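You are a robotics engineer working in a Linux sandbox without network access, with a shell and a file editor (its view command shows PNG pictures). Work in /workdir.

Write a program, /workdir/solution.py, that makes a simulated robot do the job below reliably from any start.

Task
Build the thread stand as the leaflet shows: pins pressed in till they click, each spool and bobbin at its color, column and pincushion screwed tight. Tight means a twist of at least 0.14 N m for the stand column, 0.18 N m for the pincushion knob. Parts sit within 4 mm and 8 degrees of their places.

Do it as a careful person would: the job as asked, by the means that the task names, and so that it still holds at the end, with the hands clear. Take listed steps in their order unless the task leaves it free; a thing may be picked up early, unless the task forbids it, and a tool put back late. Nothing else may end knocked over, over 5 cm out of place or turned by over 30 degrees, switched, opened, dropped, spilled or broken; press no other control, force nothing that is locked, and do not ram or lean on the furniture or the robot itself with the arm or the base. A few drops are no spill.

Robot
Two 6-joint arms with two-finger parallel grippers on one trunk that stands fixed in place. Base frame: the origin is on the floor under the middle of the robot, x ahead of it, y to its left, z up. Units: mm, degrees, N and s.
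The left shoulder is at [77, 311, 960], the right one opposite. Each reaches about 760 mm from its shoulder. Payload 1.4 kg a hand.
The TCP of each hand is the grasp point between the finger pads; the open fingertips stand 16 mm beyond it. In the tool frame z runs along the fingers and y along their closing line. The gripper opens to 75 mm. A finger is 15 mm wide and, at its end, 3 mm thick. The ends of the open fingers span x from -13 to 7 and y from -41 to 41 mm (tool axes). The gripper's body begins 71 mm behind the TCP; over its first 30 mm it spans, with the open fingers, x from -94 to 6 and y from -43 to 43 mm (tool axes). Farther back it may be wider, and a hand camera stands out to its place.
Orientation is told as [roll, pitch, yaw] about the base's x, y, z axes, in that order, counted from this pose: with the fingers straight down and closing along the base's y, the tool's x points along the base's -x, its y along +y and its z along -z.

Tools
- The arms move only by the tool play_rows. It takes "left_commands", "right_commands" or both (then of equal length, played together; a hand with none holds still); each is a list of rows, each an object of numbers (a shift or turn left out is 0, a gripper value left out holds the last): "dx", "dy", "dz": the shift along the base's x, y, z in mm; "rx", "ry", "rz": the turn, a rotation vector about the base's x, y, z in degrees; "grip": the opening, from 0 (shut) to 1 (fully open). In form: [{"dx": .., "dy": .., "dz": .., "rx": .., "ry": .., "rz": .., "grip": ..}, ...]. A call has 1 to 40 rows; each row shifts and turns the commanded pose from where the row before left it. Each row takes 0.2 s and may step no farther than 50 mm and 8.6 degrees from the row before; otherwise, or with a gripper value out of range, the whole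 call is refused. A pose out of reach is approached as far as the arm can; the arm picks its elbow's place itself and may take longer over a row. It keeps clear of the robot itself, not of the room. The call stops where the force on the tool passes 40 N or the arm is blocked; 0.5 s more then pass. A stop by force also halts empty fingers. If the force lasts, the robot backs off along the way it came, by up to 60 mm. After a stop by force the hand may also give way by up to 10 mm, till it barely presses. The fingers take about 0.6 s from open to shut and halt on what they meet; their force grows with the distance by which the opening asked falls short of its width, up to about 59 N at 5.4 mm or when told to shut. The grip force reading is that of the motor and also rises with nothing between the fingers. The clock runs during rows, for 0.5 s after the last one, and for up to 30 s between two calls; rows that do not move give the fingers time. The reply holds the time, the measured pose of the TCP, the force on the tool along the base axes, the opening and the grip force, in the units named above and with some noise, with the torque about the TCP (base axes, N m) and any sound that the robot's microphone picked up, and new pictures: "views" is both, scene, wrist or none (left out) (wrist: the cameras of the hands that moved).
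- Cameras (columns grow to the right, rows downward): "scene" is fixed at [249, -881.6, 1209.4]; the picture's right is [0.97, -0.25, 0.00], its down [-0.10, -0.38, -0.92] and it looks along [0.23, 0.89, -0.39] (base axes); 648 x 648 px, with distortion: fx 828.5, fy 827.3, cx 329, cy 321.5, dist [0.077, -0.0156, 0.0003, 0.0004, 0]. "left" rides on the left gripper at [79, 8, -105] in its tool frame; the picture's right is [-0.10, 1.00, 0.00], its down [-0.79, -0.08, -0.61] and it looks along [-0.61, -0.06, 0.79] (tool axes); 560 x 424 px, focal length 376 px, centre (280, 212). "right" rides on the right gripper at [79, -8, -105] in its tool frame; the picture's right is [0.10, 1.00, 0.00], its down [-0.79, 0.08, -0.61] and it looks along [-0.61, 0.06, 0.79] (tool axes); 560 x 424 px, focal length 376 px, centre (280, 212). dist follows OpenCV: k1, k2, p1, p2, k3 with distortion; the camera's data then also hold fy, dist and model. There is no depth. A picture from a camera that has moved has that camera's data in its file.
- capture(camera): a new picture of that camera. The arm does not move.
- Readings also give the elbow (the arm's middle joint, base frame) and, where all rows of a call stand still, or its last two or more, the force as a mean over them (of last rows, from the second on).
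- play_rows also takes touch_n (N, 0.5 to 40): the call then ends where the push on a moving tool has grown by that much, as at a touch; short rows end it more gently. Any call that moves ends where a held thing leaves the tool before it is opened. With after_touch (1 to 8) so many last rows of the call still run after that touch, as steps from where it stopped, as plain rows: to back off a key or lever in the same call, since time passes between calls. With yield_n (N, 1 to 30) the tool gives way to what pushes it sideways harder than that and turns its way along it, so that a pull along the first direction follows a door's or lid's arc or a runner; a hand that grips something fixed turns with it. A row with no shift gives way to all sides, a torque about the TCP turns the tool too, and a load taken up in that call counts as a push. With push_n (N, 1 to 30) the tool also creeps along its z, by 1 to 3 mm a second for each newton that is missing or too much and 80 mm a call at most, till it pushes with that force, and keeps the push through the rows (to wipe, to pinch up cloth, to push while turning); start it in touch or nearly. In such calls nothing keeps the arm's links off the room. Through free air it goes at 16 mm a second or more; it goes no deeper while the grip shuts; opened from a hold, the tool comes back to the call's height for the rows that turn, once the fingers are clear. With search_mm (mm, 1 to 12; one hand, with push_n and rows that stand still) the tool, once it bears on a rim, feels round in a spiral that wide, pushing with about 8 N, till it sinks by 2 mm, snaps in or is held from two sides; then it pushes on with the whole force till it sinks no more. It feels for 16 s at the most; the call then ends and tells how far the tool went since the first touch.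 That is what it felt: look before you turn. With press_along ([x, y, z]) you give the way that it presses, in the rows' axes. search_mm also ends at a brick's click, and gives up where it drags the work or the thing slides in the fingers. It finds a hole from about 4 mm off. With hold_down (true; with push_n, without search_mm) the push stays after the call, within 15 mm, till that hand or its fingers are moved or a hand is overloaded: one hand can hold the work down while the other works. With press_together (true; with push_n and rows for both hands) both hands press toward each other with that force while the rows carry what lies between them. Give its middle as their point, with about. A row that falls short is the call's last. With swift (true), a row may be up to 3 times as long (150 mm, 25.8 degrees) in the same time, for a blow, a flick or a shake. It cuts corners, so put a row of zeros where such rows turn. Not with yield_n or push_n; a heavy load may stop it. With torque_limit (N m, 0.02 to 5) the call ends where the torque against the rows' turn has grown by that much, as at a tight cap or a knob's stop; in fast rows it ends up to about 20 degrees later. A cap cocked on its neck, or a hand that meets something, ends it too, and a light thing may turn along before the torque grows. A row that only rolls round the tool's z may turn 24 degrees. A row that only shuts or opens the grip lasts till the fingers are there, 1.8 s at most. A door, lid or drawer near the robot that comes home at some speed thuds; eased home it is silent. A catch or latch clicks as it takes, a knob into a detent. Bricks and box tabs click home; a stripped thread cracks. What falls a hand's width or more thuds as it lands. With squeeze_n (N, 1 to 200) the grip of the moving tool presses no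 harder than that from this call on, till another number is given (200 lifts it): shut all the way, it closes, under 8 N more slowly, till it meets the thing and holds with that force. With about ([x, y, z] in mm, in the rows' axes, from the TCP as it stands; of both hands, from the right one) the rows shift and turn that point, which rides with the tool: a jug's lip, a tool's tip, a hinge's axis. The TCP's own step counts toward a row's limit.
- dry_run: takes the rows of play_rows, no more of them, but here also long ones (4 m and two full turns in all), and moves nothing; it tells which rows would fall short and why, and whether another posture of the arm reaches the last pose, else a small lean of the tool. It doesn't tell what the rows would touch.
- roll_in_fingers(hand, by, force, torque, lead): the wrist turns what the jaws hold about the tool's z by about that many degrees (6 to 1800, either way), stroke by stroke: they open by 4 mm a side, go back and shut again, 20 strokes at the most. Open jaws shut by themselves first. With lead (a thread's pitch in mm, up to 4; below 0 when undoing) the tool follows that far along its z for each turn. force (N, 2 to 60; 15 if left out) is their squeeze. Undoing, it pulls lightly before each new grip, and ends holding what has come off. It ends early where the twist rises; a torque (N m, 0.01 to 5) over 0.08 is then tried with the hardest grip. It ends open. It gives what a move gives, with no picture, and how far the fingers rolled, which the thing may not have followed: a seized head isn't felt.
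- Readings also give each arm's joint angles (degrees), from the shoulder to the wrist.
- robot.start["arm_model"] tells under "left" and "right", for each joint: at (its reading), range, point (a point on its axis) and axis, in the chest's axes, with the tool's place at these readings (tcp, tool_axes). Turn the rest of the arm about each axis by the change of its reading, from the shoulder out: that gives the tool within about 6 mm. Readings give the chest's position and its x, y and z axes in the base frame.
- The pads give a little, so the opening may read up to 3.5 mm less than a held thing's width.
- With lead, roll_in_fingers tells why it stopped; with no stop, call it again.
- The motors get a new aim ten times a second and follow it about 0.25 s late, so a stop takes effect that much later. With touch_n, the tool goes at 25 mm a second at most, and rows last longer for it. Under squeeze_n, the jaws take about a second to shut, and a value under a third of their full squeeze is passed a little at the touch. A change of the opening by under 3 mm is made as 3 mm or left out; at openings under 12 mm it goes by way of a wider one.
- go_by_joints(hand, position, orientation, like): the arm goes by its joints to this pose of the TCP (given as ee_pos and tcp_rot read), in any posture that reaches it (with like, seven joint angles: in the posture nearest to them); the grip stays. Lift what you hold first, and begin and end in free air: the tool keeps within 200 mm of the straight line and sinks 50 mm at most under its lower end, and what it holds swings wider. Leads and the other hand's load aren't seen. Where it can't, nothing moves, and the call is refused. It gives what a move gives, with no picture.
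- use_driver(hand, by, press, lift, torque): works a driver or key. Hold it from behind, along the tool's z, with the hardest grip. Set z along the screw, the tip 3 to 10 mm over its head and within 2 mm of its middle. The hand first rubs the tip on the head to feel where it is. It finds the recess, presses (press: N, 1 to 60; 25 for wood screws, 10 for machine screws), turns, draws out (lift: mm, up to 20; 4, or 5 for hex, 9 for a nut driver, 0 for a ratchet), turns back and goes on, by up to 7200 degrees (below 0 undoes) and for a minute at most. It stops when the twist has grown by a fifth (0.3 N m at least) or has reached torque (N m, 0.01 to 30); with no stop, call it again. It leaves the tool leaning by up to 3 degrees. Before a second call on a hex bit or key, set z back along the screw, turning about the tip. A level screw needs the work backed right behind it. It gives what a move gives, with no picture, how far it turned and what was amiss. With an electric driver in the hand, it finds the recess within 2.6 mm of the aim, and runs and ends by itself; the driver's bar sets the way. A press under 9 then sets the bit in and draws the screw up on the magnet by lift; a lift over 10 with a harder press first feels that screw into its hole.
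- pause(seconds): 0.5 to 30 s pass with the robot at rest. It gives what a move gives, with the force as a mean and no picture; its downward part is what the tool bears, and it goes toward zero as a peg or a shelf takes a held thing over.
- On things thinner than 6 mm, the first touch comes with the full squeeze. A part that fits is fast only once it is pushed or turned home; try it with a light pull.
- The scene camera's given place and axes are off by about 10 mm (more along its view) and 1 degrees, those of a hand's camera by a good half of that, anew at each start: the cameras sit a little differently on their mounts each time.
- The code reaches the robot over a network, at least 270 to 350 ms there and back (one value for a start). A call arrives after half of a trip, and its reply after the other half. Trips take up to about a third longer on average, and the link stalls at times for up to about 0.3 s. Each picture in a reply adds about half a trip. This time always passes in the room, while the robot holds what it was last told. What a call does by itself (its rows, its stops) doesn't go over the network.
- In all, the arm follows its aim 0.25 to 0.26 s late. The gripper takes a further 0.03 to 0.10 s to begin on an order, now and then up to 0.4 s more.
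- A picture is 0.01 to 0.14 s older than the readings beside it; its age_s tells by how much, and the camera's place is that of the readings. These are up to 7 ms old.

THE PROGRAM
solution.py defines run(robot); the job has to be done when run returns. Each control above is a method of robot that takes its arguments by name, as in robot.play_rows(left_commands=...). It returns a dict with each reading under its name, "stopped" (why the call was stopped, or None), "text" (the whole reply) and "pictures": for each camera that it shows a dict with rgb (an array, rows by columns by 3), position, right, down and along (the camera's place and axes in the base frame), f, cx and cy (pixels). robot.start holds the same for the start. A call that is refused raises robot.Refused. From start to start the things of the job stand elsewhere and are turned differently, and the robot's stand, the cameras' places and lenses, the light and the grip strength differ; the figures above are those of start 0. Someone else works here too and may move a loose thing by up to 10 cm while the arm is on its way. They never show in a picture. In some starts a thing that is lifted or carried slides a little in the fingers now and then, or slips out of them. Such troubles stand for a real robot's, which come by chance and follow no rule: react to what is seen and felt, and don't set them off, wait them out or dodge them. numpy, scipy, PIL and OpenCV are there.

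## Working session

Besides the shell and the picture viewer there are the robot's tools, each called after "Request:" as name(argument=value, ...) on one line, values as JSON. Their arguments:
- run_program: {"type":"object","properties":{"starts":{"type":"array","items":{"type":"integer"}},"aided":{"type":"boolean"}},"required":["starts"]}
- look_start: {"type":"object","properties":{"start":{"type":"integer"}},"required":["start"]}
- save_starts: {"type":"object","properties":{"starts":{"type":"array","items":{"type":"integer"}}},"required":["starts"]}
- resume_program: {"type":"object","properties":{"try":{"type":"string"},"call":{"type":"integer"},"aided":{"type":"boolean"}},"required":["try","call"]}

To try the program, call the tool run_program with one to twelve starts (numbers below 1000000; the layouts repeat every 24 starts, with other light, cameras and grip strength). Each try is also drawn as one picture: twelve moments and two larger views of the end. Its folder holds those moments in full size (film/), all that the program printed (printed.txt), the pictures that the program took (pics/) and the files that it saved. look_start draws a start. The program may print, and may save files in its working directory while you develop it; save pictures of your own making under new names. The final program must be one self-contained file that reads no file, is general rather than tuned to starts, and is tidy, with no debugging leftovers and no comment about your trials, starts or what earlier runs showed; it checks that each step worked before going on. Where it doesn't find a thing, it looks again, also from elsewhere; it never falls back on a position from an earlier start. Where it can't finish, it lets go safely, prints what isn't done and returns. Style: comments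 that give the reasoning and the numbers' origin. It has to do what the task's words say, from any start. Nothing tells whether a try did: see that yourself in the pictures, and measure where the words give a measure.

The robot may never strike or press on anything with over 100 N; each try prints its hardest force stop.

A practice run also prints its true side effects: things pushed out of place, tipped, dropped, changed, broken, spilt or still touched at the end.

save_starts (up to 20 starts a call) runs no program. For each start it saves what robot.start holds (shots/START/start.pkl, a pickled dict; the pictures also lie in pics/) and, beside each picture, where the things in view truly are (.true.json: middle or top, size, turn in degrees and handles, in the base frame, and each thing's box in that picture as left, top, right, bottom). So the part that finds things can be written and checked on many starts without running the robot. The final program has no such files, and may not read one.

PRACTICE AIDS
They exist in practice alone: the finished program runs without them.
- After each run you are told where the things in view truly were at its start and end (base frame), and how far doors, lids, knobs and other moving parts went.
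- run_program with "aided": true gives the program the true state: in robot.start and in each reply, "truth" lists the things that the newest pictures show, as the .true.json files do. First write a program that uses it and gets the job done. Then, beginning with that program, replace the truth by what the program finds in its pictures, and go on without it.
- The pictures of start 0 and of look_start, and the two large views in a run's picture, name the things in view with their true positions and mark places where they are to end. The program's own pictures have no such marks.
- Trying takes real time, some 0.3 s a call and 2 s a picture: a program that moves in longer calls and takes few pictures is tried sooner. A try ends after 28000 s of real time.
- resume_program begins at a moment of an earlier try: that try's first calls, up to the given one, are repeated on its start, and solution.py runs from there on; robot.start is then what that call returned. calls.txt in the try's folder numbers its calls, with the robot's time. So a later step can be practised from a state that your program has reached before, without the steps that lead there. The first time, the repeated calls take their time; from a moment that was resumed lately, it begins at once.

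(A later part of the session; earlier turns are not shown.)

```bash
cd /workdir && cat src/60_calibrate.py src/70_table.py
```

```text
# ---------------------------------------------------------------------------
# Calibration: the base is the target, since it is flat, level and well marked.
# ---------------------------------------------------------------------------

# The part of the table that is searched, as a map with cells of 3 mm.
CELL, MAP_CORNER, MAP_SIZE = 3.0, np.array([220.0, -720.0]), (190, 480)


def from_above(view, z):
    """A picture's labels laid onto the level at height z (rows along y, columns along x)."""
    camera = np.array([[view.f, 0, view.centre[0]], [0, view.f, view.centre[1]], [0, 0, 1]])
    level = np.array([[CELL, 0, 0], [0, CELL, 0], at_height(MAP_CORNER, z) - view.eye]).T
    homography = camera @ view.axes.T @ level
    labels = cv2.warpPerspective(view.labels, homography, MAP_SIZE, borderValue=HIDDEN,
                                 flags=cv2.INTER_NEAREST | cv2.WARP_INVERSE_MAP)
    depth = homography[2]
    behind = np.add.outer(np.arange(MAP_SIZE[1]) * depth[1], np.arange(MAP_SIZE[0]) * depth[0]) + depth[2] < 20
    labels[behind] = HIDDEN
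    return labels


def spot_base(view):
    """The base's rough pose in one picture: where the discs' colours best match their ring."""
    labels = from_above(view, BASE_TOP)
    labels[labels & HIDDEN > 0] = 0
    maps = {name: np.pad(cv2.blur((labels & bit > 0).astype(np.float32), (11, 11)), 30)
            for name, bit in COLOURS.items()}
    wood = cv2.blur((labels & WOOD > 0).astype(np.float32), (25, 25))
    best = (0, None, None)
    for yaw in np.arange(36) * 10 * DEG:
        score = wood.copy()
        for name, colour in maps.items():
            x, y = 30 + np.round(rot_z(yaw) @ SITES[name] / CELL).astype(int)[:2]
            score += np.sqrt(np.maximum(colour[y:y + MAP_SIZE[1], x:x + MAP_SIZE[0]], 0))
        _, top, _, cell = cv2.minMaxLoc(score)
        if top > best[0]:
            best = (top, cell, yaw)
    if best[0] < 2.8:
        return None
    return Thing(BASE, at_height(MAP_CORNER + CELL * np.array(best[1]), BASE_TOP - BASE.height / 2), rot_z(best[2]))


def finger_apexes(views):
    """The pixels of the open fingers' apexes. Only the fingers are dark in all pictures."""
    brightest = cv2.GaussianBlur(np.max([view.image.mean(2) for view in views], axis=0), (0, 0), 0.6)
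    p, R = views[0].tool
    apexes = []
    for side in (-1, 1):
        u, v = views[0].project(p + R @ ((FINGER_APEX + [0, views[0].opening / 2, 0]) * [1, side, 1])).astype(int)
        window = cv2.resize(brightest[v - 60:v + 90, u - 70:u + 70], None, fx=4, fy=4)
        dark = window < (np.percentile(window, 5) + np.percentile(window, 70)) / 2
        _, blobs, sizes, _ = cv2.connectedComponentsWithStats(dark.astype(np.uint8))
        finger = blobs == 1 + sizes[1:, cv2.CC_STAT_AREA].argmax()
        # The apex is the first row that is 2 pixels wide; its middle is read 3 pixels on.
        row = np.argmax(finger.sum(1) >= 8)
        column = np.flatnonzero(finger[row + 12]).mean()
        apexes.append((np.array([column, row]) + 0.5) / 4 - 0.5 + [u - 70, v - 60])
    return np.array(apexes)


class Calibration:
    """Sightings of the base from many postures, and the errors of the arms that explain them."""

    def __init__(self, arms):
        self.arms, self.apexes, self.sightings, self.base = arms, {}, [], None

    def add_fingers(self, views):
        self.apexes[views[0].arm] = (views[0], finger_apexes(views))

    def add(self, view):
        """Measure the base's full pose before the camera; False if too little of it shows."""
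        rough = spot_base(view)
        if rough is None:
            return False
        base = fit(rough, [view], (30, 30, 40), (8, 8, 10), reaches=(14, 10, 6, 3, 2, 2))
        if base.support < 0.6 or base.evidence < 120:
            return False
        self.sightings.append((view, (base.p - view.eye) @ view.axes, view.axes.T @ base.R))
        if self.base is None:
            self.base = base
        return True

    def misses(self, arm, errors, place):
        """What is left unexplained of one arm's sightings, in units of their noise."""
        p, R = at_height(place, BASE_TOP - BASE.height / 2), rot_z(place[2])
        misses = [(errors - ERROR_MEAN) / ERROR_SPREAD]
        for view, seen_at, seen_as in self.sightings:
            if view.arm is arm:
                eye, axes = view.camera(errors)[1]
                misses += [((p - eye) @ axes - seen_at) / 0.35, turn_of(axes @ seen_as @ R.T) / (0.15 * DEG)]
        if arm in self.apexes:
            view, pixels = self.apexes[arm]
            shift, axes = arm.lens(errors)
            for side, pixel in zip((-1, 1), pixels):
                local = ((FINGER_APEX + [0, view.opening / 2, 0]) * [1, side, 1] - shift) @ axes
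                misses.append((local[:2] / local[2] * view.f + view.centre - pixel) / 0.4)
        return np.concatenate(misses)

    def solve(self):
        """Fit both arms' errors and the base's place; returns the typical miss in noise units."""
        count = len(ERROR_MEAN)

        def split(x):
            return [x[3 + i * count:3 + (i + 1) * count] * ERROR_SPREAD for i in range(len(self.arms))]

        def all_misses(x):
            return np.concatenate([self.misses(arm, e, x[:3]) for arm, e in zip(self.arms, split(x))])

        place = np.zeros(3) if self.base is None else [*self.base.p[:2], math.atan2(*self.base.R[1::-1, 0])]
        x = np.r_[place, np.concatenate([arm.errors / ERROR_SPREAD for arm in self.arms])]
        # A plain fit comes near; a robust one then sets aside a sighting that went wrong.
        for loss in ("linear", "cauchy"):
            x = least_squares(all_misses, x, loss=loss, f_scale=3, x_scale="jac", max_nfev=8).x
        for arm, errors in zip(self.arms, split(x)):
            arm.errors = errors
        if self.base is not None:
            self.base = Thing(BASE, at_height(x, BASE_TOP - BASE.height / 2), rot_z(x[2]))
        return float(np.sqrt(np.mean(all_misses(x) ** 2)))


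# ---------------------------------------------------------------------------
# The table and what is on it. Pictures laid onto a level agree on a material
# only where it truly is at that height; shapes are then tried at such spots.
# ---------------------------------------------------------------------------

MAP_X, MAP_Y = np.meshgrid(*(corner + CELL * np.arange(size) for corner, size in zip(MAP_CORNER, MAP_SIZE)))
# The pins stand in a rack, with their feet 4 mm over its board.
RACK_FLOOR, RACK_TOP = 762.0, 778.0
# For each shape: the tilts (degrees) that it can rest at, its tell-tale material, and the
# levels at which that shows. A bobbin may also lean on a board's edge.
SIGNS = {DISH: [((0, 180), TEAL, (761,))],
         CUSHION: [((0, 64, 100), PINK, (765, 778, 791))],
         COLUMN: [((0,), WOOD, (800, 825, 845)), ((90,), WOOD, (758, 770))],
         PIN: [((0,), WARM_SPOT, (800, 810, 820, 830)), ((90,), WARM_SPOT, (753,)),
               ((90,), WARM_SPOT, (761,))],
         THIMBLE: [((0, 94, 180), GREY_SPOT, (759, 767, 775))]}
SIGNS.update({SPOOLS[name]: [((0, 90), colour, (764, 772))] for name, colour in COLOURS.items()})
SIGNS.update({BOBBINS[name]: [((0, 35, 90), colour, (760,))] for name, colour in COLOURS.items()})


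def votes(views, material, levels):
    """For each cell of the map, the share of the pictures that show a material; near ones count more."""
    hits, seen = 0.0, 0.25 * len(levels)
    for view in views:
        weight = np.minimum(1, 350 / np.sqrt((MAP_X - view.eye[0]) ** 2 + (MAP_Y - view.eye[1]) ** 2
                                             + (TABLE - view.eye[2]) ** 2)) ** 3
        for z in levels:
            labels = from_above(view, z)
            hits += weight * (labels & material > 0) * (labels & HIDDEN == 0)
            seen += weight * (labels & HIDDEN == 0)
    return (hits / seen).astype(np.float32)


def cell_of(points):
    """Row and column on the map."""
    cells = np.clip((points[..., :2] - MAP_CORNER) / CELL + 0.5, 0, np.array(MAP_SIZE) - 1).astype(int)
    return cells[..., 1], cells[..., 0]


def cells_from(p):
    return np.hypot(MAP_X - p[0], MAP_Y - p[1])


def opened(mask, cells):
    """A mask without what is narrower than so many cells."""
    return cv2.morphologyEx(mask.astype(np.uint8), cv2.MORPH_OPEN, np.ones((cells, cells), np.uint8))


def rectangles(mask, least_area):
    """A mask of the rectangles round the larger blobs of another."""
    filled = np.zeros(mask.shape, np.uint8)
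    for outline in cv2.findContours(mask, cv2.RETR_EXTERNAL, cv2.CHAIN_APPROX_NONE)[0]:
        if cv2.contourArea(outline) * CELL ** 2 > least_area:
            cv2.fillConvexPoly(filled, np.round(cv2.boxPoints(cv2.minAreaRect(outline))).astype(np.int32), 1)
    return filled > 0


def room_in(mask):
    """How far (mm) each cell is from the nearest one outside a mask."""
    return CELL * cv2.distanceTransform(np.pad(mask, 1).astype(np.uint8), cv2.DIST_L2, 5)[1:-1, 1:-1]


def resting(shape, place, ground, tilt=0.0, bearing=0.0):
    return Thing(shape, at_height(place, ground + shape.rest_height(tilt)), rot_z(bearing) @ rot_y(tilt))


def merit(thing):
    """Edges found speak for a fit, and those that should be there but are not against it."""
    return thing.evidence - 0.3 * thing.in_sight


class Table:
    """The ground, the base with what has been fitted to it, and the parts that lie loose."""

    def __init__(self, base, views):
        fixed = [Thing(STUD, at_height(UP, (BASE.height + STUD.height) / 2), np.eye(3)),
                 Thing(PEG, at_height(SITES["peg"], (BASE.height + PEG.height) / 2), np.eye(3))]
        self.base, self.loose = Thing(BaseShape(fixed), base.p, base.R), []
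        off_base = cells_from(base.p) > BASE.radius + 9
        # A board is about 245 by 185 mm.
        wood = (votes(views, BOARD, (BOARD_TOP,)) > 0.55) & off_base
        boards = rectangles(opened(wood, 4), 15000)
        self.level = np.where(boards, BOARD_TOP, TABLE)
        self.relief = cv2.dilate(self.level, np.ones((3, 3), np.uint8))
        # The top is the hull of the pale area round the base and the boards. Its front edge is
        # where that area mostly ends before the base, since the floor may be pale in places.
        pale = opened(votes(views, PALE, (TABLE,)) > 0.8, 9)
        blobs = cv2.connectedComponents(pale | (room_in(off_base & ~boards) < 12).astype(np.uint8))[1]
        area = (blobs == blobs[cell_of(base.p)]).astype(np.uint8)
        front = np.median(MAP_X[0, area[abs(MAP_Y[:, 0] - base.p[1]) < 200].argmax(1)])
        self.top = (cv2.fillConvexPoly(area, cv2.convexHull(cv2.findNonZero(area)), 1) > 0) & (MAP_X >= front)
        # Bare ground shows neither the boards' little pegs nor anything else.
        self.bare = np.where(boards, wood, pale > 0) & self.top
        # The leaflet's easel stands behind all this and leans back.
        self.easel = max(base.p[0] + BASE.radius + 8, MAP_X[boards].max(initial=0) + 25)

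    def mark_rack(self):
        """The rack is 28 mm wide and runs under the standing pins."""
        cells = [cell_of(thing.p)[::-1] for thing in self.loose if thing.shape is PIN and abs(thing.axis[2]) > 0.9]
        for one, other in itertools.product(np.array(cells).tolist(), repeat=2):
            cv2.line(self.relief, one, other, RACK_TOP, 10)

    def fitted(self):
        return [part.carried(self.base.p, self.base.R) for part in self.base.shape.parts]

    def things(self):
        return [self.base] + self.fitted() + self.loose

    # -- Room for the hand

    def ground_under(self, points):
        on_base = ((points[:, :2] - self.base.p[:2]) ** 2).sum(1) < (BASE.radius + 3) ** 2
        return np.where(on_base, BASE_TOP + DISC_RISE, self.relief[cell_of(points)])

    def headroom(self, points):
        """How far points are over the ground, and off the easel and the robot's own stand."""
        x, _, z = points.T
        # The stand's slab reaches to x = 160 and z = 890.
        return min((z - self.ground_under(points)).min(), (self.easel + 0.45 * (z - TABLE) - x).min() + 25,
                   np.maximum(x - 190, z - 920).min())

    def elbow_room(self, p, R, opening, things, enough=12.0):
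        """How far the hand is from some things, or `enough` if it is at least that."""
        if not things:
            return enough
        middles = hand_distance((np.array([thing.p for thing in things]) - p) @ R, opening)
        near = [thing.surface() for thing, gap in zip(things, middles) if gap < thing.shape.size + enough]
        return min(enough, hand_distance((np.vstack(near) - p) @ R, opening).min()) if near else enough

    # -- Finding things

    def grounds(self, place):
        """The heights of the ground near a place."""
        ring = place + 15 * np.array([heading(a) for a in np.arange(8) * 45 * DEG])
        return np.unique(self.level[cell_of(ring)]).tolist()

    def spots(self, size, material, levels, views, count):
        """Where the pictures agree on a blob of a material, known things aside.

        Blobs count by their flatter curvature, so that edges do not; those far from the boards count less.
        """
        share = votes(views, material, levels)
        for thing in self.things():
            for z in levels:
                share[thing.distance(np.dstack([MAP_X, MAP_Y, np.full(MAP_X.shape, z)])) < 4] = 0
        spread = max(0.6 * size, 3) / CELL
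        share = cv2.GaussianBlur(share, (0, 0), spread)
        xx, yy, xy = (cv2.Sobel(share, -1, *order) / 4 for order in ((2, 0), (0, 2), (1, 1)))
        score = -spread ** 2 * ((xx + yy) / 2 + np.hypot((xx - yy) / 2, xy)) * self.top
        score /= 1 + (room_in(self.level == TABLE) / 150) ** 2
        spots = []
        while len(spots) < count and score.max() > 0.008:
            cell = np.unravel_index(score.argmax(), score.shape)
            spots.append(np.array([MAP_X[cell], MAP_Y[cell], np.mean(levels)]))
            score[cells_from(spots[-1]) < max(size, 10) + 6] = 0
        return spots

    def hides(self, p, eye):
        """Whether a known thing stands between a point and an eye."""
        return any(thing.covers(p[None], eye)[0] and thing.distance(p) > 3 for thing in self.things())

    def recognise(self, shape, tilts, spot, views):
        """The pose of a shape near a spot that best explains the nearest pictures of it."""
        views = [view for view in views
                 if not view.labels_at(view.project(spot)) & HIDDEN and not self.hides(spot, view.eye)]
        views = sorted(views, key=lambda view: norm(view.eye - spot))[:6]
        if not views:
            return None
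        others = [thing for thing in self.things() if apart(thing.p, spot) < 200]
        guesses = []
        for tilt in np.array(tilts) * DEG:
            upright = math.sin(tilt) < 0.1
            turns = 1 if upright else 8 if shape.reversible and tilt > 80 * DEG else 16
            grounds = [RACK_FLOOR] if shape is PIN and upright else self.grounds(spot)
            span = 8 + (shape.radius if upright else shape.size) * 0.5
            tried = [search(resting(shape, spot, ground, tilt, k * 22.5 * DEG), views[:4], (span, span),
                            others=others) for ground in grounds for k in range(turns)]
            guesses += sorted(tried, key=lambda thing: -thing.evidence)[:3]
        fits = [fit(guess, views, (4, 4, 2), (8, 8, 12), (5, 4, 3, 2), others=others) for guess in guesses]
        return max(fits, key=merit)

    def candidates(self, shape, views, count=5, standing=False):
        """Where the pictures may show a shape that is not known yet, the likeliest first."""
        fits = [self.recognise(shape, tilts, spot, views)
                for tilts, material, levels in SIGNS[shape][:1 if standing else None]
                for spot in self.spots(shape.size if tilts == (90,) else shape.radius, material, levels, views, count)]
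        found = []
        for thing in sorted(filter(None, fits), key=merit, reverse=True):
            if thing.support > 0.3 and all(other.distance(thing.p) > 0.6 * shape.radius + 2
                                           for other in self.things() + found):
                found.append(thing)
        return found
```

```bash
cd /workdir && cat src/75_plan.py
```

```text
# ---------------------------------------------------------------------------
# Planning: how to hold a part, where to set it down between, and how to get there
# ---------------------------------------------------------------------------

# For each shape: heights over its foot at which it can be gripped, how far from the TCP
# toward the fingers' ends that may be, its width there, and how much it may lean when it
# is set down (degrees; less than half of what would tip it over).
GRIPS = {COLUMN: ((88,), (0, 8), 24.8, None), PIN: ((61,), (0, 13), 5.0, None),
         THIMBLE: ((13,), (5, 10, 12), 17.0, 15), DISH: ((10.5,), (11,), 4.0, 0),
         CUSHION: ((26,), (3, 9), 43.0, 8), STUD: ((8,), (10, 12), 7.8, None)}
GRIPS.update({shape: ((34, 25), (0, 7), 27.0, 13) for shape in SPOOLS.values()})
GRIPS.update({shape: ((7.5,), (10, 12), 20.0, 25) for shape in BOBBINS.values()})
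# Open fingers leave this much on each side of a part.
GAP = 7.0
# One move more is worth this much in the costs below, where 1 is a slight drawback.
DETOUR = 3.0


class Grasp:
    """The hand's pose in a part's frame. It leans by `lean`, camera side down."""

    def __init__(self, shape, lean, height, depth, side=0.0):
        self.lean, self.width = lean, GRIPS[shape][2]
        self.opening = self.width + 2 * GAP
        # The finger in the dish stands along a chord, and widens toward its back.
        self.pad = np.array([-3.0 if side else 0.0, 0.0, depth])
        self.R = tool_rotation(0, lean)
        self.p = np.array([0.0, side, height - shape.height / 2]) - self.R @ self.pad
        self.cost = 0.04 * depth + 0.3 * GRIPS[shape][0].index(height)

    def hand(self, thing, rise=0.0):
        return thing.p + thing.R @ self.p + rise * UP, thing.R @ self.R


@functools.lru_cache(None)
def grasps_of(shape):
    """All grasps that leave the part itself free. The dish is too wide, so its wall is taken."""
    heights, depths = GRIPS[shape][:2]
    grasps = [Grasp(shape, lean * DEG, *rest) for lean in range(-54, 67, 6)
              for rest in itertools.product(heights, depths, (-37.0, 37.0) if shape is DISH else (0.0,))]
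    return [grasp for grasp in grasps if hand_distance((shape.surface - grasp.p) @ grasp.R, grasp.opening).min() > 1]


class Hold:
    """An arm that grips a thing; the thing's frame is spun about its axis to face the hand.
    The hand comes from, and leaves to, `rise` mm straight above."""

    def __init__(self, arm, grasp, thing, rise, cost):
        self.arm, self.grasp, self.thing, self.rise, self.cost = arm, grasp, thing, rise, cost


class Seat:
    """A part's place on the base: the site, the height of its foot there, and the height
    at which that foot meets the hole or spike that takes it."""

    def __init__(self, shape, site, foot, entry):
        self.shape, self.site, self.foot, self.entry = shape, site, foot, entry

    def part(self):
        """The seated part in the base's frame."""
        middle = self.foot + self.shape.height / 2 - (BASE_TOP - BASE.height / 2)
        return Thing(self.shape, at_height(self.site, middle), np.eye(3))

    def on(self, base):
        return self.part().carried(base.p, base.R)


def strain(q):
    """Grows as joints near the ends of their ranges, where no room is left to correct."""
    slack = np.minimum(q - JOINT_LOW, JOINT_HIGH - q)
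    return (np.maximum(1 - slack / (12 * DEG), 0) ** 2).sum() * 1.5 + 0.15 * (q[4:] ** 2).sum()


class Planner:
    def __init__(self, arms, table):
        self.arms, self.table = arms, table

    # -- Holds

    def cost(self, arm, grasp, thing, rise, obstacles):
        """What speaks against a hand's way down to a thing, or None if it cannot be done."""
        p, R = grasp.hand(thing)
        # Fingers may come very near the ground, since touching it does no harm. The body may not.
        corners = p + hand_corners(grasp.opening) @ R.T
        low = min(self.table.headroom(corners[:32]), self.table.headroom(corners[32:]) - 4)
        if low < (-1 if thing.shape is PIN else 0.5):
            return None
        down = arm.joints_for(p, R)
        up = None if down is None else arm.joints_for(p + rise * UP, R)
        if up is None:
            return None
        room = 12.0
        for height in np.linspace(0, rise, int(rise / 25) + 2):
            room = min(room, self.table.elbow_room(p + height * UP, R, grasp.opening, obstacles))
            if room < 3:
                return None
        return (max(strain(down), strain(up)) + 2 * (1 - room / 12) ** 2 + 0.6 * max(0, 1 - low / 3)
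                + self.blindness(arm, p + 0.5 * rise * UP, R, thing.p, obstacles))

    def blindness(self, arm, p, R, target, obstacles):
        """Grows with the share of a target's surroundings that other things hide from the camera."""
        points = target + np.array([(0, 0, 0), (0, 0, 18), (9, 0, 9), (-9, 0, 9), (0, 9, 9), (0, -9, 9)])
        eye, hidden = p + R @ arm.lens()[0], np.zeros(6, bool)
        for thing in obstacles:
            if 30 < apart(thing.p, target) < 170 and thing.shape is not PIN:
                hidden |= thing.covers(points, eye)
        return 3 * hidden.mean()

    def obstacles(self, thing):
        return [other for other in self.table.fitted() + self.table.loose
                if apart(other.p, thing.p) < 330 and (other.shape is not thing.shape or norm(other.p - thing.p) > 1)]

    def hold(self, arm, grasp, thing, rise=None, leans=(0.0,)):
        """The best way for an arm to hold a thing by a grasp, or None.

        With leans, the thing stands tilted on its rim instead, to be set down so.
        """
        obstacles, best = self.obstacles(thing), None
        tilt = angle(thing.axis, UP)
        outward = math.atan2(*(thing.p - arm.root)[1::-1])
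        bearing = math.atan2(*thing.axis[1::-1]) if math.sin(tilt) > 0.02 else outward
        frames = [rot_z(bearing) @ rot_y(tilt)]
        if thing.shape.reversible and tilt > 45 * DEG:
            frames.append(frames[0] @ rot_x(math.pi))
        top = thing.p[2] + thing.shape.rest_height(math.pi - tilt)
        for frame, lean, spin in itertools.product(frames, leans, np.arange(-180, 180, 12) * DEG):
            spun = Thing(thing.shape, thing.p, frame @ rot_z(spin) @ rot_y(lean))
            if (spun.R @ grasp.R)[2, 2] > -0.25:
                continue
            spun.p[2] += thing.shape.rest_height(abs(lean)) - thing.shape.rest_height(0)
            # The fingers' ends are 16 mm beyond the TCP, and start 12 mm over the thing.
            height = rise or max(28, top + 28 - grasp.hand(spun)[0][2])
            cost = self.cost(arm, grasp, spun, height, obstacles)
            if cost is not None and (best is None or cost + 3 * abs(lean) < best.cost):
                best = Hold(arm, grasp, spun, height, cost + 3 * abs(lean))
        return best

    def seated(self, arm, grasp, seat):
        """A hold of a part at its seat. The camera best sees both with a lean near 20 degrees."""
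        if grasp.lean < -13 * DEG and seat.shape not in (PIN, COLUMN):
            return None
        hold = self.hold(arm, grasp, seat.on(self.table.base), rise=seat.entry - seat.foot + 25)
        if hold:
            hold.cost += ((grasp.lean - 20 * DEG) / (22 * DEG)) ** 2
        return hold

    # -- Routes

    def free_places(self, arm, thing, count):
        """Places on bare, level ground that an arm reaches with ease, well off other things."""
        room = np.minimum(room_in(self.table.bare & (self.table.relief == self.table.level)), room_in(self.table.top) - 25)
        for other in self.table.things():
            if other is not thing:
                room = np.minimum(room, cells_from(other.p) - (other.shape.size if other.axis[2] < 0.9
                                                               else other.shape.radius) - 12)
        need = thing.shape.size + 4
        score = np.minimum(room - need, 25) - 0.25 * abs(cells_from(arm.root) - 375) - 0.02 * cells_from(thing.p)
        score[room < need] = -np.inf
        places = []
        while len(places) < count and score.max() > -np.inf:
            cell = np.unravel_index(score.argmax(), score.shape)
            places.append(np.array([MAP_X[cell], MAP_Y[cell], self.table.level[cell]]))
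            score[cells_from(places[-1]) < 90] = -np.inf
        return places

    def route(self, thing, seats):
        """The first move on the best way of a thing to one of some seats: (pick, put, seat).

        If no one grasp serves both ends, the thing is set down between, upright or lying
        another way round, and the seat is None.
        """
        shape = thing.shape
        limit = GRIPS[shape][3]
        pick = functools.lru_cache(None)(self.hold)
        seated = functools.lru_cache(None)(self.seated)

        @functools.lru_cache(None)
        def put(arm, grasp, rest):
            return self.hold(arm, grasp, rest, leans=np.unique([-limit, 0, limit]) * DEG if rest.axis[2] > 0.9 else (0.0,))

        def moves(start, finish, ends):
            found = []
            for arm, grasp in itertools.product(self.arms, grasps_of(shape)):
                first = pick(arm, grasp, start) if apart(start.p, arm.root) < 720 else None
                found += [(first.cost + last.cost + grasp.cost, first, last, end)
                          for end in (ends if first else ()) if (last := finish(arm, grasp, end))]
            return sorted(found, key=lambda move: move[0])

        places = [place for arm in self.arms for place in self.free_places(arm, thing, 3)]
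        places.sort(key=lambda place: apart(place, thing.p))
        upright = [] if limit is None else [resting(shape, place, place[2]) for place in places]
        tilt = {THIMBLE: 94, CUSHION: 64}.get(shape, 90) * DEG
        lying = [resting(shape, place, place[2], tilt, bearing * DEG) for place in places[:3] if shape is not DISH
                 for bearing in range(0, 180 if shape.reversible else 360, 30)]

        @functools.lru_cache(None)
        def best(start, detours):
            """(cost, pick, put, seat) of the cheapest way found with so many detours at most."""
            ways = moves(start, seated, seats)[:1]
            for rest in (upright + lying) * (detours > 0):
                if ways and ways[0][0] < (DETOUR + 1.5) * (1 if rest.axis[2] > 0.9 and len(ways) == 1 else 2):
                    break
                for cost, first, last, _ in moves(start, put, [rest])[:1] if rest is not start else ():
                    if onward := best(rest, detours - 1):
                        ways = sorted(ways + [(cost + DETOUR + onward[0], first, last, None)], key=lambda way: way[0])
            return ways[0] if ways else None

        way = best(thing, 1) or best(thing, 2)
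        if way is None:
            raise Trouble(f"there is no way to bring the {shape.name} to its place")
        self.debug = way[0]
        return way[1:]

    def stroke(self, arm, thing):
        """The hold that begins an arm's longest clockwise turn of an upright thing, and that angle."""
        obstacles, best = self.obstacles(thing), (-np.inf, None, 0.0)
        outward = math.atan2(*(thing.p - arm.root)[1::-1])
        step = 6 * DEG
        for grasp in grasps_of(thing.shape):
            if not 5 * DEG < grasp.lean < 50 * DEG:
                continue
            run = []
            for spin in outward + np.arange(-20, 21) * step:
                spun = Thing(thing.shape, thing.p, rot_z(spin))
                cost = self.cost(arm, grasp, spun, 12, obstacles)
                run = [] if cost is None or cost > 2.2 else run + [cost]
                # A steep hand turns the part with its roll joint, which keeps the axis steadiest.
                sweep = min(len(run) - 1, 22) * step
                worth = sweep - 0.8 * grasp.lean - 0.3 * grasp.cost - 0.2 * np.mean(run[-23:] or [0])
                if sweep > 0 and worth > best[0] and self.cost(arm, grasp, spun, 45, obstacles) is not None:
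                    best = (worth, Hold(arm, grasp, spun, 45, -worth), sweep)
        return best[1:]

    def nearer_base(self):
        """The handiest place to which the base can slide straight over bare table."""
        table, base = self.table, self.table.base
        room = room_in(table.relief == TABLE)
        for thing in table.loose:
            room = np.minimum(room, cells_from(thing.p) - thing.shape.size)
        # Both arms work best at about 430 mm; a part 30 mm off the rim leaves room for fingers.
        cost = (sum(np.maximum(cells_from(arm.root) - 430, 0) ** 2 for arm in self.arms) / 2) ** 0.5
        cost += 0.1 * cells_from(base.p) + np.maximum(BASE.radius + 30 - room, 0)
        cost[(room_in(table.top) < BASE.radius + 12) | (room < BASE.radius + 5)] = np.inf
        for index in np.argsort(cost, axis=None)[:4000:3]:
            place = np.array([MAP_X.flat[index], MAP_Y.flat[index], base.p[2]])
            way = np.linspace(base.p, place, 30)
            if cost.flat[index] < np.inf and room[cell_of(way)].min() > min(BASE.radius + 4, room[cell_of(base.p)] - 1):
                return place
        return base.p

    # -- Ways through the air

    def leeway(self, arm, q, opening, held=None):
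        """How far the hand and what it holds are from everything, up to 25 mm."""
        p, R = arm.pose_at(q)
        things = self.table.fitted() + self.table.loose
        room = min(self.table.headroom(p + hand_corners(round(opening)) @ R.T),
                   self.table.elbow_room(p, R, opening, things, 25))
        if held is not None:
            held = held.carried(p, R)
            points = held.surface()[::3]
            room = min([room, self.table.headroom(points)]
                       + [thing.distance(points).min() for thing in things
                          if norm(thing.p - held.p) < thing.shape.size + held.shape.size + 25])
        return room

    def way(self, arm, goal, held=None):
        """A line of joint angles to a goal, raised at the shoulder as far as it takes to pass over things."""
        start, best = arm.q, (-np.inf, None)
        ends = [(arm.pose_at(q)[0], self.leeway(arm, q, arm.opening, held)) for q in (start, goal)]
        for lifts in sorted(itertools.product((0, 3, 7, 12, 20, 30), repeat=2), key=sum):
            corners = np.array([start, start, goal, goal])
            corners[1:3, 1] = np.maximum(corners[1:3, 1] - np.array(lifts) * DEG, JOINT_LOW[1])
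            # A curve like the one that the lagging arm makes of these corners.
            s = np.linspace(0, 1, int(abs(np.diff(corners, axis=0)).max(1).sum() / (2 * DEG)) + 4)[:, None]
            curve = np.hstack([(1 - s) ** 3, 3 * s * (1 - s) ** 2, 3 * s * s * (1 - s), s ** 3]) @ corners
            slack = np.inf
            for q in curve[1:-1]:
                # Near its ends the way is as tight as they are.
                need = min([22] + [room - 2 + 0.2 * norm(arm.pose_at(q)[0] - p) for p, room in ends])
                slack = min(slack, self.leeway(arm, q, arm.opening, held) - need)
                if slack < best[0]:
                    break
            if slack >= 0:
                return curve
            if slack > best[0]:
                best = (slack, curve)
        if best[0] < -12:
            raise Trouble(f"the {arm.side} arm finds no free way")
        return best[1]

    def viewpoints(self, arm, target, distances, tilts=(-12, 0, 15, 30, 45), rolls=(0,)):
        """(joint angles, eye) of postures that have a clear sight of a target."""
        outward = math.atan2(*(target - arm.root)[1::-1])
        # The fingers leave the picture free between 8 and 31 degrees from the tool's z.
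        ray = np.array([-math.sin(21 * DEG), 0, math.cos(21 * DEG)])
        found = []
        for azimuth, tilt, roll in itertools.product(np.arange(-75, 76, 15) * DEG, tilts, rolls):
            R = tool_rotation(outward + azimuth, tilt * DEG, roll * DEG)
            for distance in distances:
                eye = target - R @ ray * distance
                q = arm.joints_for(eye - R @ arm.lens()[0], R)
                if q is not None and self.leeway(arm, q, arm.opening) > 22:
                    found.append((q, eye))
                    break
        return found

    def viewpoint(self, arm, target, earlier=(), nearest=165):
        """Joint angles for a near, free look at a target, from another side than earlier views."""
        def cost(option):
            q, eye = option
            sides = [angle(eye - target, view.eye - target) for view in earlier]
            return (norm(eye - target) / 60 + strain(q) + 0.4 * norm(q - arm.q)
                    + 4 * max(0, 1 - min(sides, default=1) / (45 * DEG))
                    + 2 * self.blindness(arm, *arm.pose_at(q), target, self.table.things()))

        options = self.viewpoints(arm, target, nearest + np.array([0, 30, 70, 120, 190, 270]))
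        if not options:
            raise Trouble(f"the {arm.side} arm cannot look there")
        return min(options, key=cost)[0]
```

```bash
cd /workdir && for f in build tail cal x1 x2 off d3 d5 d6 d7; do echo "### $f"; cat dev/$f.py; done
```

```text
### build
"""build.py [tail.py] : src/*.py -> solution.py (with a development tail if given)"""
import glob,sys
s=''.join(open(f).read() for f in sorted(glob.glob('/workdir/src/*.py')))
for t in sys.argv[1:]: s+='\n\n'+open(t).read()
open('/workdir/solution.py','w').write(s); compile(s,'solution.py','exec')
### tail
import sys,pickle,time
np.set_printoptions(precision=2,suppress=True,linewidth=200)
LOG=[]
_vi=View.__init__
def _view_init(self,arm,picture):
    _vi(self,arm,picture); self.index=len(LOG)
    LOG.append(dict(side=arm.side,motors=arm.motors,going=arm.going,opening=arm.opening,errors=arm.errors,command=arm.command,t=arm.reply['time_s'],truth=arm.reply.get('truth'),
        pic=dict(picture,rgb=cv2.imencode('.png',picture['rgb'])[1])))
View.__init__=_view_init
def shot(arm):
    r=arm.robot.capture(camera=arm.side)
    if arm.side+'_ee_pos' in r: arm.read(r)
    return View(arm,r['pictures'][arm.side])
def dev(f):
    def run(robot):
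        sys.stdout=open('out.txt','w',buffering=1); t0=time.time()
        try: f(robot)
        except Exception:
            import traceback; traceback.print_exc(file=sys.stdout)
        finally:
            pickle.dump(LOG,open('views.pkl','wb')); pickle.dump(CALLS,open('calls.pkl','wb')); print('real %.0f cpu %.0f'%(time.time()-t0,time.process_time())); sys.stdout=sys.__stdout__
    return run
CALLS=[]
_send=Arm.send
def _send_rec(self,commands,**o):
    m0,c0=self.motors,self.command
    try: return _send(self,commands,**o)
    finally: CALLS.append(dict(side=self.side,by=sys._getframe(1).f_code.co_name,m0=m0,c0=c0,cmds=np.array(commands),m1=self.motors,c1=self.command,t=self.reply['time_s'],F=self.reply[self.side+'_contact_force'],T=self.reply[self.side+'_torque'],w=self.opening,text=extra(self.reply)))
Arm.send=_send_rec
def extra(r): return ' | '.join(l for l in r['text'].split('\n') if not l.startswith(('left_','right_','time_s','chest','left joints','right joints')))
### cal
def aim(arm,target,az,tilt,roll,dist,off=22):
    R=tool_rotation(az,tilt*DEG,roll*DEG); return target-R@(arm.mount[0]+dist*np.array([-math.sin(off*DEG),0,math.cos(off*DEG)])),R
def go(arm,p,R,speed=200,look=True,safe=None):
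    g=arm.joints_for(p,R)
    if g is None: print('unreachable',p); return None
    c=[arm.q]
    if safe:
        for pp,RR in (arm.pose(),(p,R)):
            w=arm.joints_for(at_height(pp,max(safe,pp[2])),RR)
            if w is not None: c.append(w)
    arm.follow(paced(c+[g],speed),**({'views':'wrist'} if look else {}))
    return View(arm,arm.reply['pictures'][arm.side]) if look else True
def home(a): go(a,np.array([270,440*a.sign,975.]),tool_rotation(0,0),look=False,safe=940)
def quickcal(robot,sides=('left','right')):
    arms={h:Arm(robot,h) for h in sides}; C=Calibration(list(arms.values())); views=[]
    for a in arms.values(): home(a)
    for a in arms.values():
        s=a.sign; mine=[]
        for x,y,z,az,t in ((330,300,950,0,0),(370,430,940,-25,5),(390,200,940,30,5),(350,200,950,-35,5)):
            mine.append(go(a,np.array([x,y*s,z*1.]),tool_rotation(az*s*DEG,t*DEG)))
        C.add_fingers(mine); C.solve()
        for w in mine: w.place(); C.add(w)
        C.solve()
        b=at_height(C.base.p,770); az0=math.atan2(b[1]-a.root[1],b[0]-a.root[0])
        for az,t,r in ((0,12,0),(30,25,-45),(-30,25,45),(30,20,20),(-30,20,-20),(0,35,0)):
            for dist in range(280,520,20):
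                p,R=aim(a,b,az0+az*DEG,t,r,dist); p[2]=max(p[2],910)
                if a.joints_for(p,R) is not None: break
            w=go(a,p,R)
            if w: mine.append(w); print(C.add(w),end=' ')
        print('miss',C.solve()); views+=mine; home(a)
    for w in views: w.place()
    save(arms,base=C.base)
    return arms,C,views

def save(arms,name='state',**k):
    pickle.dump(dict(arms={h:(a.errors,a.command,a.lead,a.white) for h,a in arms.items()},things={n:(t.shape.name,t.p,t.R) for n,t in k.items()}),open(name+'.pkl','wb'))
def restore(robot,d,name='state'):
    S=pickle.load(open(f'/workdir/runs/{d}/{name}.pkl','rb')); arms={}
    shapes={s.name:s for s in [BASE,COLUMN,PIN,THIMBLE,DISH,CUSHION,*SPOOLS.values(),*BOBBINS.values()]}
    for h,v in S['arms'].items():
        a=arms[h]=Arm(robot,h); a.errors,a.command,a.lead,a.white=v
    return arms,{n:Thing(shapes[s],p,R) for n,(s,p,R) in S['things'].items()}
def line(arm,p,R,speed,look=False,**o):
    p0,R0=arm.pose(); v=turn_of(R@R0.T); n=int(norm(p-p0)/15+norm(v)/.15)+2
    c=[arm.joints_for(p0+(p-p0)*f,turn(v*f)@R0) for f in np.linspace(0,1,n)[1:]]
    assert all(q is not None for q in c),('unreachable',p)
    arm.follow(paced([arm.q]+c,speed),**o,**({'views':'wrist'} if look else {}))
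    return View(arm,arm.reply['pictures'][arm.side]) if look else None
def snap(arm):
    arm.send([arm.command],views='wrist'); return View(arm,arm.reply['pictures'][arm.side])
def info(a,tag=''):
    r=a.reply; h=a.side
    print(tag,'t%.0f'%r['time_s'],'p',a.pose()[0],'lead',(a.command-a.motors)/DEG,'F',r[h+'_contact_force'],'T',r[h+'_torque'],'w',a.opening,r[h+'_grasp_force'],[l for l in r['text'].split('\n') if 'sound' in l.lower() or 'hear' in l.lower()])
def refit(base,views): return fit(base,views,(8,8,8),(1,1,10),(10,6,3,2))
def resume(robot,d,name='state'):
    arms,T=restore(robot,d,name)
    for a in arms.values(): a.command=a.motors; a.take_hold()
    return arms,T
def tr(arm,name):
    return [(t['centre'],t['tilt'],t['yaw']) for t in arm.reply.get('truth',[]) if name in t['name']]
def inhand(arm,thing,pose0):
    p0,R0=pose0; p,R=arm.pose(); return Thing(thing.shape,p+R@R0.T@(thing.p-p0),R@R0.T@thing.R)
def give(q,F,T=np.zeros(3)): return jacobian(q).T@np.r_[F,np.array(T)*1000]/STIFFNESS
def arc(A,c,p,R,a0,a1,dz=0,F=0,step=7.5,**o):
    n=int(abs(a1-a0)/step)+1; gs=[]
    for f in np.linspace(0,1,n+1)[1:]:
        Z=rot_z((a0+(a1-a0)*f)*DEG); q=A.joints_for(c+Z@(p-c)+UP*dz*f,Z@R); assert q is not None,('unreachable',a0+(a1-a0)*f)
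        gs.append(q+give(q,-F*UP))
    A.follow(gs,free=False,**o)
### x1
@dev
def run(robot):
    arms,T=resume(robot,'023_start3'); L,A=arms['left'],arms['right']
    p,R=A.pose(); w=line(A,p-R[:,2]*25+[-10,-10,10],R,60,look=True)
    base=fit(spot_base(w),[w],(5,5,3),(.5,.5,30),(14,8,4,2)); print(base.p,base.support)
    w=go(A,np.array([400,-60,935.]),tool_rotation(.6,18*DEG)); col=Thing(COLUMN,at_height(base.p,770+54.5),np.eye(3))
    pin=Thing(PIN,[492,-166,799.5],np.eye(3)); vs=[]; az=math.atan2(134,432)
    for d in(30,-25): vs.append(go(A,*aim(A,pin.p+10*UP,az+d*DEG,20,0,200),safe=900))
    pin=fit(search(pin,vs,(10,10)),vs,(2,2,1),(3,3,.01)); print('pin',pin.p,pin.axis,pin.support,tr(A,'spool pin')[:1])
    R=tool_rotation(az,25*DEG); g=pin.at(60)
    A.grip(25); w=line(A,g+38*UP,R,80,look=True); pin=fit(pin,vs+[w],(2,2,1),(2,2,.01),(4,2)); print('pin',pin.p,pin.axis,pin.support)
    g=pin.at(60); line(A,g,R,40); print(A.settle(g,R,within=.8)); w=snap(A); A.grip(0); w=snap(A); info(A,'shut'); P0=A.pose()
    w=line(A,g+35*UP,R,30,look=True,free=False); info(A,'lifted'); c0=inhand(A,pin,P0)
    c1=fit(c0,[w],(.7,.5,1),(2.5,2,1),(6,4,2),frame=A.pose()[1],pivot=A.pose()[0]); print(c1.p-c0.p,c1.axis,c1.support); pin,P0=c1,A.pose()
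    name=min(COLOURS,key=lambda n:apart(base.p+base.R@SITES[n],[460,-200])); hole=lambda z:at_height(base.p+base.R@SITES[name],z); print(name,hole(770))
    az=math.atan2(hole(0)[1]+300,hole(0)[0]-60); R=tool_rotation(az,25*DEG)
    def goal(foot):
        c=inhand(A,pin,P0); p,R0=A.pose(); D=R@R0.T; D=swing(D@c.axis,UP)@D
        return foot+D@(p-c.at(0)),D@R0
    go(A,*goal(hole(810)),speed=120,look=False,safe=900)
    azl=math.atan2(hole(0)[1]-300,hole(0)[0]-60)
    print(go(L,*aim(L,hole(790),azl-25*DEG,30,0,330),safe=920))
    for z in(790,778):
        w=line(A,*goal(hole(z)),40,look=True); c0=inhand(A,pin,P0); wl=snap(L)
        base=fit(base,[w],(5,5,3),(.5,.5,10),(8,4,2),others=[c0,col]); c1=fit(c0,[w],(.5,.5,.5),(1.5,1,1),(4,3,2),frame=A.pose()[1],pivot=A.pose()[0]); pin,P0=c1,A.pose()
        bl=fit(base,[wl],(5,5,3),(.5,.5,10),(8,4,2),others=[c0,col]); wl.eye=wl.eye+base.p-bl.p
        c2=fit(c0,[w,wl],(2,2,2),(3,3,1),(6,4,2))
        print(base.p,base.support,bl.p-base.p,'mono',c1.at(0)-hole(770),c1.axis,c1.support,'stereo',c2.at(0)-hole(770),c2.axis,c2.support)
    p,R=goal(hole(774)); print(A.settle(p,R,point=(pin.at(0)-P0[0])@P0[1],loose=UP)); snap(A); info(A,'over')
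    save(arms,base=base,pin=inhand(A,pin,P0)); print('calls',len(CALLS))
    for k in range(1,15):
        q=A.joints_for(p-min(3*k,18)*UP,R); q=q+give(q,-max(0,k-5)*2.5*UP)
        A.follow([(A.q+q)/2,q] if k<3 else [q],free=False,views='wrist'); View(A,A.reply['pictures']['right']); info(A,k); print('    foot',inhand(A,pin,P0).at(0)-hole(770),extra(A.reply))
    snap(L)
### x2
OVERVIEWS=[(280,400,980,-30,15),(400,400,920,60,15),(400,300,980,60,15),(340,300,980,30,15),(460,200,920,-30,15),(280,200,980,30,15),(280,100,980,30,15),(230,100,980,0,15)]
import itertools
@dev
def run(robot):
    arms={h:Arm(robot,h) for h in('left','right')}; C=Calibration(list(arms.values())); views=[]
    for a in arms.values(): home(a)
    for a in arms.values():
        s=a.sign; mine=[]
        for x,y,z,az,t in OVERVIEWS:
            w=go(a,np.array([x,y*s,z*1.]),tool_rotation(az*s*DEG,t*DEG),speed=250)
            if w: mine.append(w); LOG[-1]['tag']='over'
        C.add_fingers(mine); views+=mine; home(a)
    C.solve()
    for w in views: w.place(); print(int(C.add(w)),end='')
    C.solve()
    for a in arms.values():
        b=at_height(C.base.p,770); az0=math.atan2(b[1]-a.root[1],b[0]-a.root[0]); opts=[]
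        for az,t,r in itertools.product(range(-45,46,15),(0,15,30,45),(-45,-20,0,20,45)):
            for dist in range(260,460,30):
                p,R=aim(a,b,az0+az*DEG,t,r,dist)
                q=a.joints_for(p,R)
                if q is not None and p[2]>905 and (p+R@a.mount[0])[2]>915: opts.append((q,dist,p,R)); break
        used=[w.motors for w,_,_ in C.sightings if w.arm is a]+[a.q]; chosen=[]
        for k in range(6):
            o=max(opts,key=lambda o:min(norm(o[0]-u) for u in used)/o[1]); used.append(o[0]); chosen.append(o)
        while chosen:
            o=chosen.pop(int(np.argmin([norm(c[0]-a.q) for c in chosen])))
            w=go(a,o[2],o[3],speed=250); LOG[-1]['tag']='base'; print(o[1],int(C.add(w)),end=' ')
        print(len(opts),'miss',C.solve(),a.reply['time_s']); home(a)
    save(arms,base=C.base)
### off
"""Offline: exec the sources, fake arms/views from the 009 runs."""
import sys,glob,pickle,time; sys.path.insert(0,'/workdir/dev')
for _f in sorted(glob.glob('/workdir/src/*.py')): exec(compile(open(_f).read(),_f,'exec'))
from show import grid
np.set_printoptions(precision=2,suppress=True,linewidth=200)
def draw(view,things,reach=3,crop=None,size=300,others=()):
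    im=np.clip(view.image*210,0,255).astype(np.uint8)
    if crop is None: k,o=1,np.zeros(2)
    else:
        c=view.project(crop[0]); r=crop[1]*view.f/norm(crop[0]-view.eye); k=size/(2*r); o=c-r
        im=cv2.warpAffine(im,np.array([[1/k,0,o[0]],[0,1/k,o[1]]]),(size,size),flags=cv2.INTER_CUBIC|cv2.WARP_INVERSE_MAP)
    for t in things:
        ol=t.outline(view,others)
        if len(ol[0])==0: continue
        seen,found,n,px=view.edges(ol,reach); uv=view.project(ol[0])
        for a,b,s,f in zip((uv-o)*k,(px-o)*k,seen,found):
            if s: cv2.circle(im,tuple(int(x*16) for x in a),12 if crop else 8,(0,255,0) if f>.5 and norm(a-b)/k<1 else (255,0,0),-1,cv2.LINE_AA,4)
    return im
def load9(s):
    import v as _v
    V=_v.load(s)
    class Rb: start=V[0]['r']
    arms={h:Arm(Rb,h) for h in('left','right')}; views=[]
    for v in V:
        a=arms[v['h']]; a.read(v['r']); a.command=v['qc']; w=View(a,v['pic']); w.tag=v['tag']; w.truth=v['r']['truth']; views+=[w]*int(v['q'][2]>.6 and not(s==9 and v is V[16]))
    return arms,views
def calibrate(arms,views,verbose=False):
    C=Calibration(list(arms.values()))
    for a in arms.values(): C.add_fingers([w for w in views if w.arm is a])
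    C.solve(); [w.place() for w in views]
    ok=[C.add(w) for w in views]; m=C.solve(); [w.place() for w in views]
    if verbose: print(''.join('x' if o else '.' for o in ok),'miss %.2f'%m)
    return C
def loadrun(d,final=True):
    """Views of a dev run; with final, all get the arm's last calibration."""
    L=pickle.load(open(f'/workdir/runs/{d}/views.pkl','rb')); st=pickle.load(open('/workdir/shots/0/start.pkl','rb'))
    class Rb: start=st
    arms={h:Arm(Rb,h) for h in('left','right')}; views=[]
    for v in L: arms[v['side']].errors=v['errors']
    last={h:a.errors for h,a in arms.items()}
    for i,v in enumerate(L):
        a=arms[v['side']]; a.motors,a.command,a.opening=v['motors'],v['command'],v['opening']; a.errors=last[v['side']] if final else v['errors']
        w=View(a,dict(v['pic'],rgb=cv2.imdecode(v['pic']['rgb'],1))); w.tag=v.get('tag'); w.truth=v['truth']; w.t=v['t']; w.index=i; w.rec=v; views.append(w)
    return arms,views
def survey(s):
    """Survey views of a layout, calibrated, with all truths."""
    d=glob.glob(f'/workdir/runs/02[78]_start{s}'); d=sorted(d)[-1].split('/')[-1]
    arms,views=loadrun(d); S=pickle.load(open(f'/workdir/runs/{d}/state.pkl','rb'))
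    for h,a in arms.items(): a.errors=S['arms'][h][0]
    for w in views: w.place()
    base=Thing(BASE,*S['things']['base'][1:]); T={}
    from alltruth import ALL
    for t in ALL[s]+[t for w in views for t in w.truth]: T[(t['name'],tuple(t['centre']))]=t
    T=list(T.values()); shift=at_height(base.p-np.array([t for t in T if 'base' in t['name']][0]['centre']),0)
    for t in T: t['p']=np.array(t['centre'])+shift
    return arms,views,base,T
LAYOUTS=[s for s in range(24) if s!=18]
SHAPES={s.name:s for s in [COLUMN,PIN,THIMBLE,DISH,CUSHION,*SPOOLS.values(),*BOBBINS.values()]}
def loadtable(s):
    D=pickle.load(open(f'/workdir/dev/things{s}.pkl','rb')); tb=Table.__new__(Table); tb.__dict__.update(D['maps'])
    tb.base=Thing(BaseShape([Thing(STUD,at_height(UP,16.5),np.eye(3)),Thing(PEG,at_height(SITES['peg'],17),np.eye(3))]),*D['base']); tb.loose=[Thing(SHAPES[n],p,R) for n,p,R in D['things']]
    class Rb: start=pickle.load(open('/workdir/shots/0/start.pkl','rb'))
    arms={h:Arm(Rb,h) for h in('left','right')}
    for h,a in arms.items(): a.errors=D['errors'][h]
    return arms,tb
def mapim(tb,k=3):
    im=np.zeros(MAP_X.shape+(3,),np.uint8); im[tb.top]=150; im[tb.bare]=220; im[tb.level>750]=(200,160,90); im[(tb.level>750)&tb.bare]=(235,205,150); im[tb.relief>770]=(150,80,30); im[(MAP_X>tb.easel)&tb.top]-=40
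    im=cv2.resize(im,None,fx=k,fy=k,interpolation=cv2.INTER_NEAREST)
    for t in tb.things():
        col={'red':(255,0,0),'yellow':(220,200,0),'green':(0,160,0),'blue':(0,0,255),'purple':(150,0,200),'dish':(0,170,170),'pincushion':(255,80,170),'base':(200,120,60)}.get(t.shape.name.split()[0],(0,0,0))
        cv2.fillConvexPoly(im,cv2.convexHull((((t.surface()[:,:2]-MAP_CORNER)/CELL+.5)*k).astype(np.int32)),col)
    return im.transpose(1,0,2)[::-1,::-1][:,40*k:-20*k]
### d3
from off import *
TN={'spool':'embroidery spool','bobbin':'bobbin','dish':'notions dish','thimble':'thimble','pin':'spool pin','column':'stand column','pincushion':'pincushion knob'}
def tilt(t): 
    a=angle(t.axis,UP)/DEG; return min(a,180-a) if t.shape.reversible else a
for s in eval(sys.argv[1]):
    arms,views,base,T=survey(s); t0=time.time(); tb=Table(base,views); o=[]; sup=[]
    for sh in [DISH,COLUMN,CUSHION,*SPOOLS.values(),*BOBBINS.values(),PIN,THIMBLE]:
        n=5 if sh is PIN else 1; A=tb.candidates(sh,views,n+(7 if sh is THIMBLE else 3),standing=True); F=A[:n]; tb.loose+=F
        if len(F)<n: o.append(f'MISS {sh.name} {len(F)}')
        for t in F:
            tr=sorted([x for x in T if x['name']==TN[sh.name.split()[-1]]],key=lambda x:norm(x['p']-t.p))
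            sup.append((t.support,sh.name))
            if tr and norm(tr[0]['p']-t.p)<25:
                e=t.p-tr[0]['p']; dt=tilt(t)-tr[0]['tilt']
                if norm(e)>4+.02*apart(t.p,base.p) or abs(dt)>8: o.append(f"{sh.name} e{e.round(0)} tilt {tilt(t):.0f}/{tr[0]['tilt']} s{t.support:.2f}")
            elif sh not in(PIN,COLUMN,CUSHION) or tilt(t)>6 or t.support<.33 : o.append(f'?{sh.name} {t.p.round(0)} t{tilt(t):.0f} s{t.support:.2f} rank '+str([i for i,a in enumerate(A) if tr and norm(tr[0]['p']-a.p)<20]))
        if len(A)>n and merit(A[n])>.6*merit(F[-1]): o.append(f'close {sh.name} {merit(F[-1]):.0f}/{merit(A[n]):.0f}')
    tb.mark_rack(); print(s,'%.0fs'%(time.time()-t0),'min %.2f %s'%min(sup),'; '.join(o),flush=True)
    pickle.dump(dict(things=[(t.shape.name,t.p,t.R) for t in tb.loose],maps={k:v for k,v in tb.__dict__.items() if k not in('base','loose')},base=(base.p,base.R),errors={h:a.errors for h,a in arms.items()}),open(f'/workdir/dev/things{s}.pkl','wb'))
### d5
from off import *
def seats_for():
    Z=np.zeros(3); o=[[Seat(COLUMN,Z,770,783)],[Seat(PIN,SITES[c],760.5,770.6) for c in COLOURS]]
    o+=[[Seat(SPOOLS[c],SITES[c],770.6,835.5)] for c in COLOURS]+[[Seat(BOBBINS[c],SITES[c],815.6,835.5)] for c in COLOURS]
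    return o+[[Seat(THIMBLE,SITES['peg'],770,784)],[Seat(DISH,Z,864,879)],[Seat(CUSHION,Z,867.4,879)]]
for s in eval(sys.argv[1]):
    arms,tb=loadtable(s); P=Planner(list(arms.values()),tb); t0=time.time(); o=[]
    if len(sys.argv)>2: tb.base.p[0]=max(float(sys.argv[2]),MAP_X[tb.top].min()+90)
    for seats in seats_for():
        while seats:
            sh=seats[0].shape; th=[t for t in tb.loose if t.shape is sh]
            if not th: o.append('none:'+sh.name); break
            th=th[0]
            if sh is THIMBLE and th.axis[2]<-.5: th.R=np.eye(3); th.p[2]+=4
            t1=time.time()
            try: pick,put,seat=P.route(th,seats)
            except Trouble: o.append(f'FAIL {sh.name} t{angle(th.axis,UP)/DEG:.0f} {th.p[:2].astype(int)}'); pick=None; seat=seats[0]
            tb.loose.remove(th)
            if pick: o.append(f"{'' if seat else '*'}{sh.name[0] if ' ' in sh.name else ''}{sh.name.split()[-1][:3]}{pick.arm.side[0].upper()}{pick.grasp.lean/DEG:.0f}:{P.debug:.1f}"+('' if seat else f'(t{angle(put.thing.axis,UP)/DEG:.0f},{time.time()-t1:.0f}s)'))
            if seat: seats.remove(seat); tb.base.shape.parts.append(seat.part())
            else: tb.loose.insert(0,put.thing if put.thing.axis[2]<.7 else resting(sh,put.thing.p,tb.level[cell_of(put.thing.p)]))
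    print(s,'%.0fs'%(time.time()-t0),tb.base.p[:2].astype(int),' '.join(o),flush=True)
### d6
from off import *
ims=[]
for s in eval(sys.argv[1]):
    arms,tb=loadtable(s); P=Planner(list(arms.values()),tb); t0=time.time(); p0=tb.base.p.copy()
    tb.loose=[t for t in tb.loose if t.shape is not THIMBLE or tb.level[cell_of(t.p)]>750]
    tb.base.p=P.nearer_base(); o=[]
    for a in arms.values():
        h,sw=P.stroke(a,Seat(COLUMN,np.zeros(3),770,783).on(tb.base)); o.append('%s r%.0f '%(a.side,apart(a.root,tb.base.p))+('-' if h is None else 'lean %.0f sweep %.0f'%(h.grasp.lean/DEG,sw/DEG)))
    print(s,p0[:2].astype(int),tb.base.p[:2].astype(int),o,'%.1fs'%(time.time()-t0)); ims.append(mapim(tb,1))
grid(ims,4)
### d7
from off import *
ims=[]
for s in eval(sys.argv[1]):
    arms,views,base,T=survey(s); v=votes(views,PALE,(TABLE,)); tb=loadtable(s)[1]
    im=np.dstack([v*255]*3).astype(np.uint8); e=cv2.morphologyEx(tb.top.astype(np.uint8),cv2.MORPH_GRADIENT,np.ones((2,2),np.uint8))>0; im[e]=(255,0,0); im[(v>.8)&~e]=(120,220,120)
    ims.append(im.transpose(1,0,2)[::-1,::-1]); print(s,MAP_X[tb.top].min(),end='; ')
grid(ims,3,scale=1)
```

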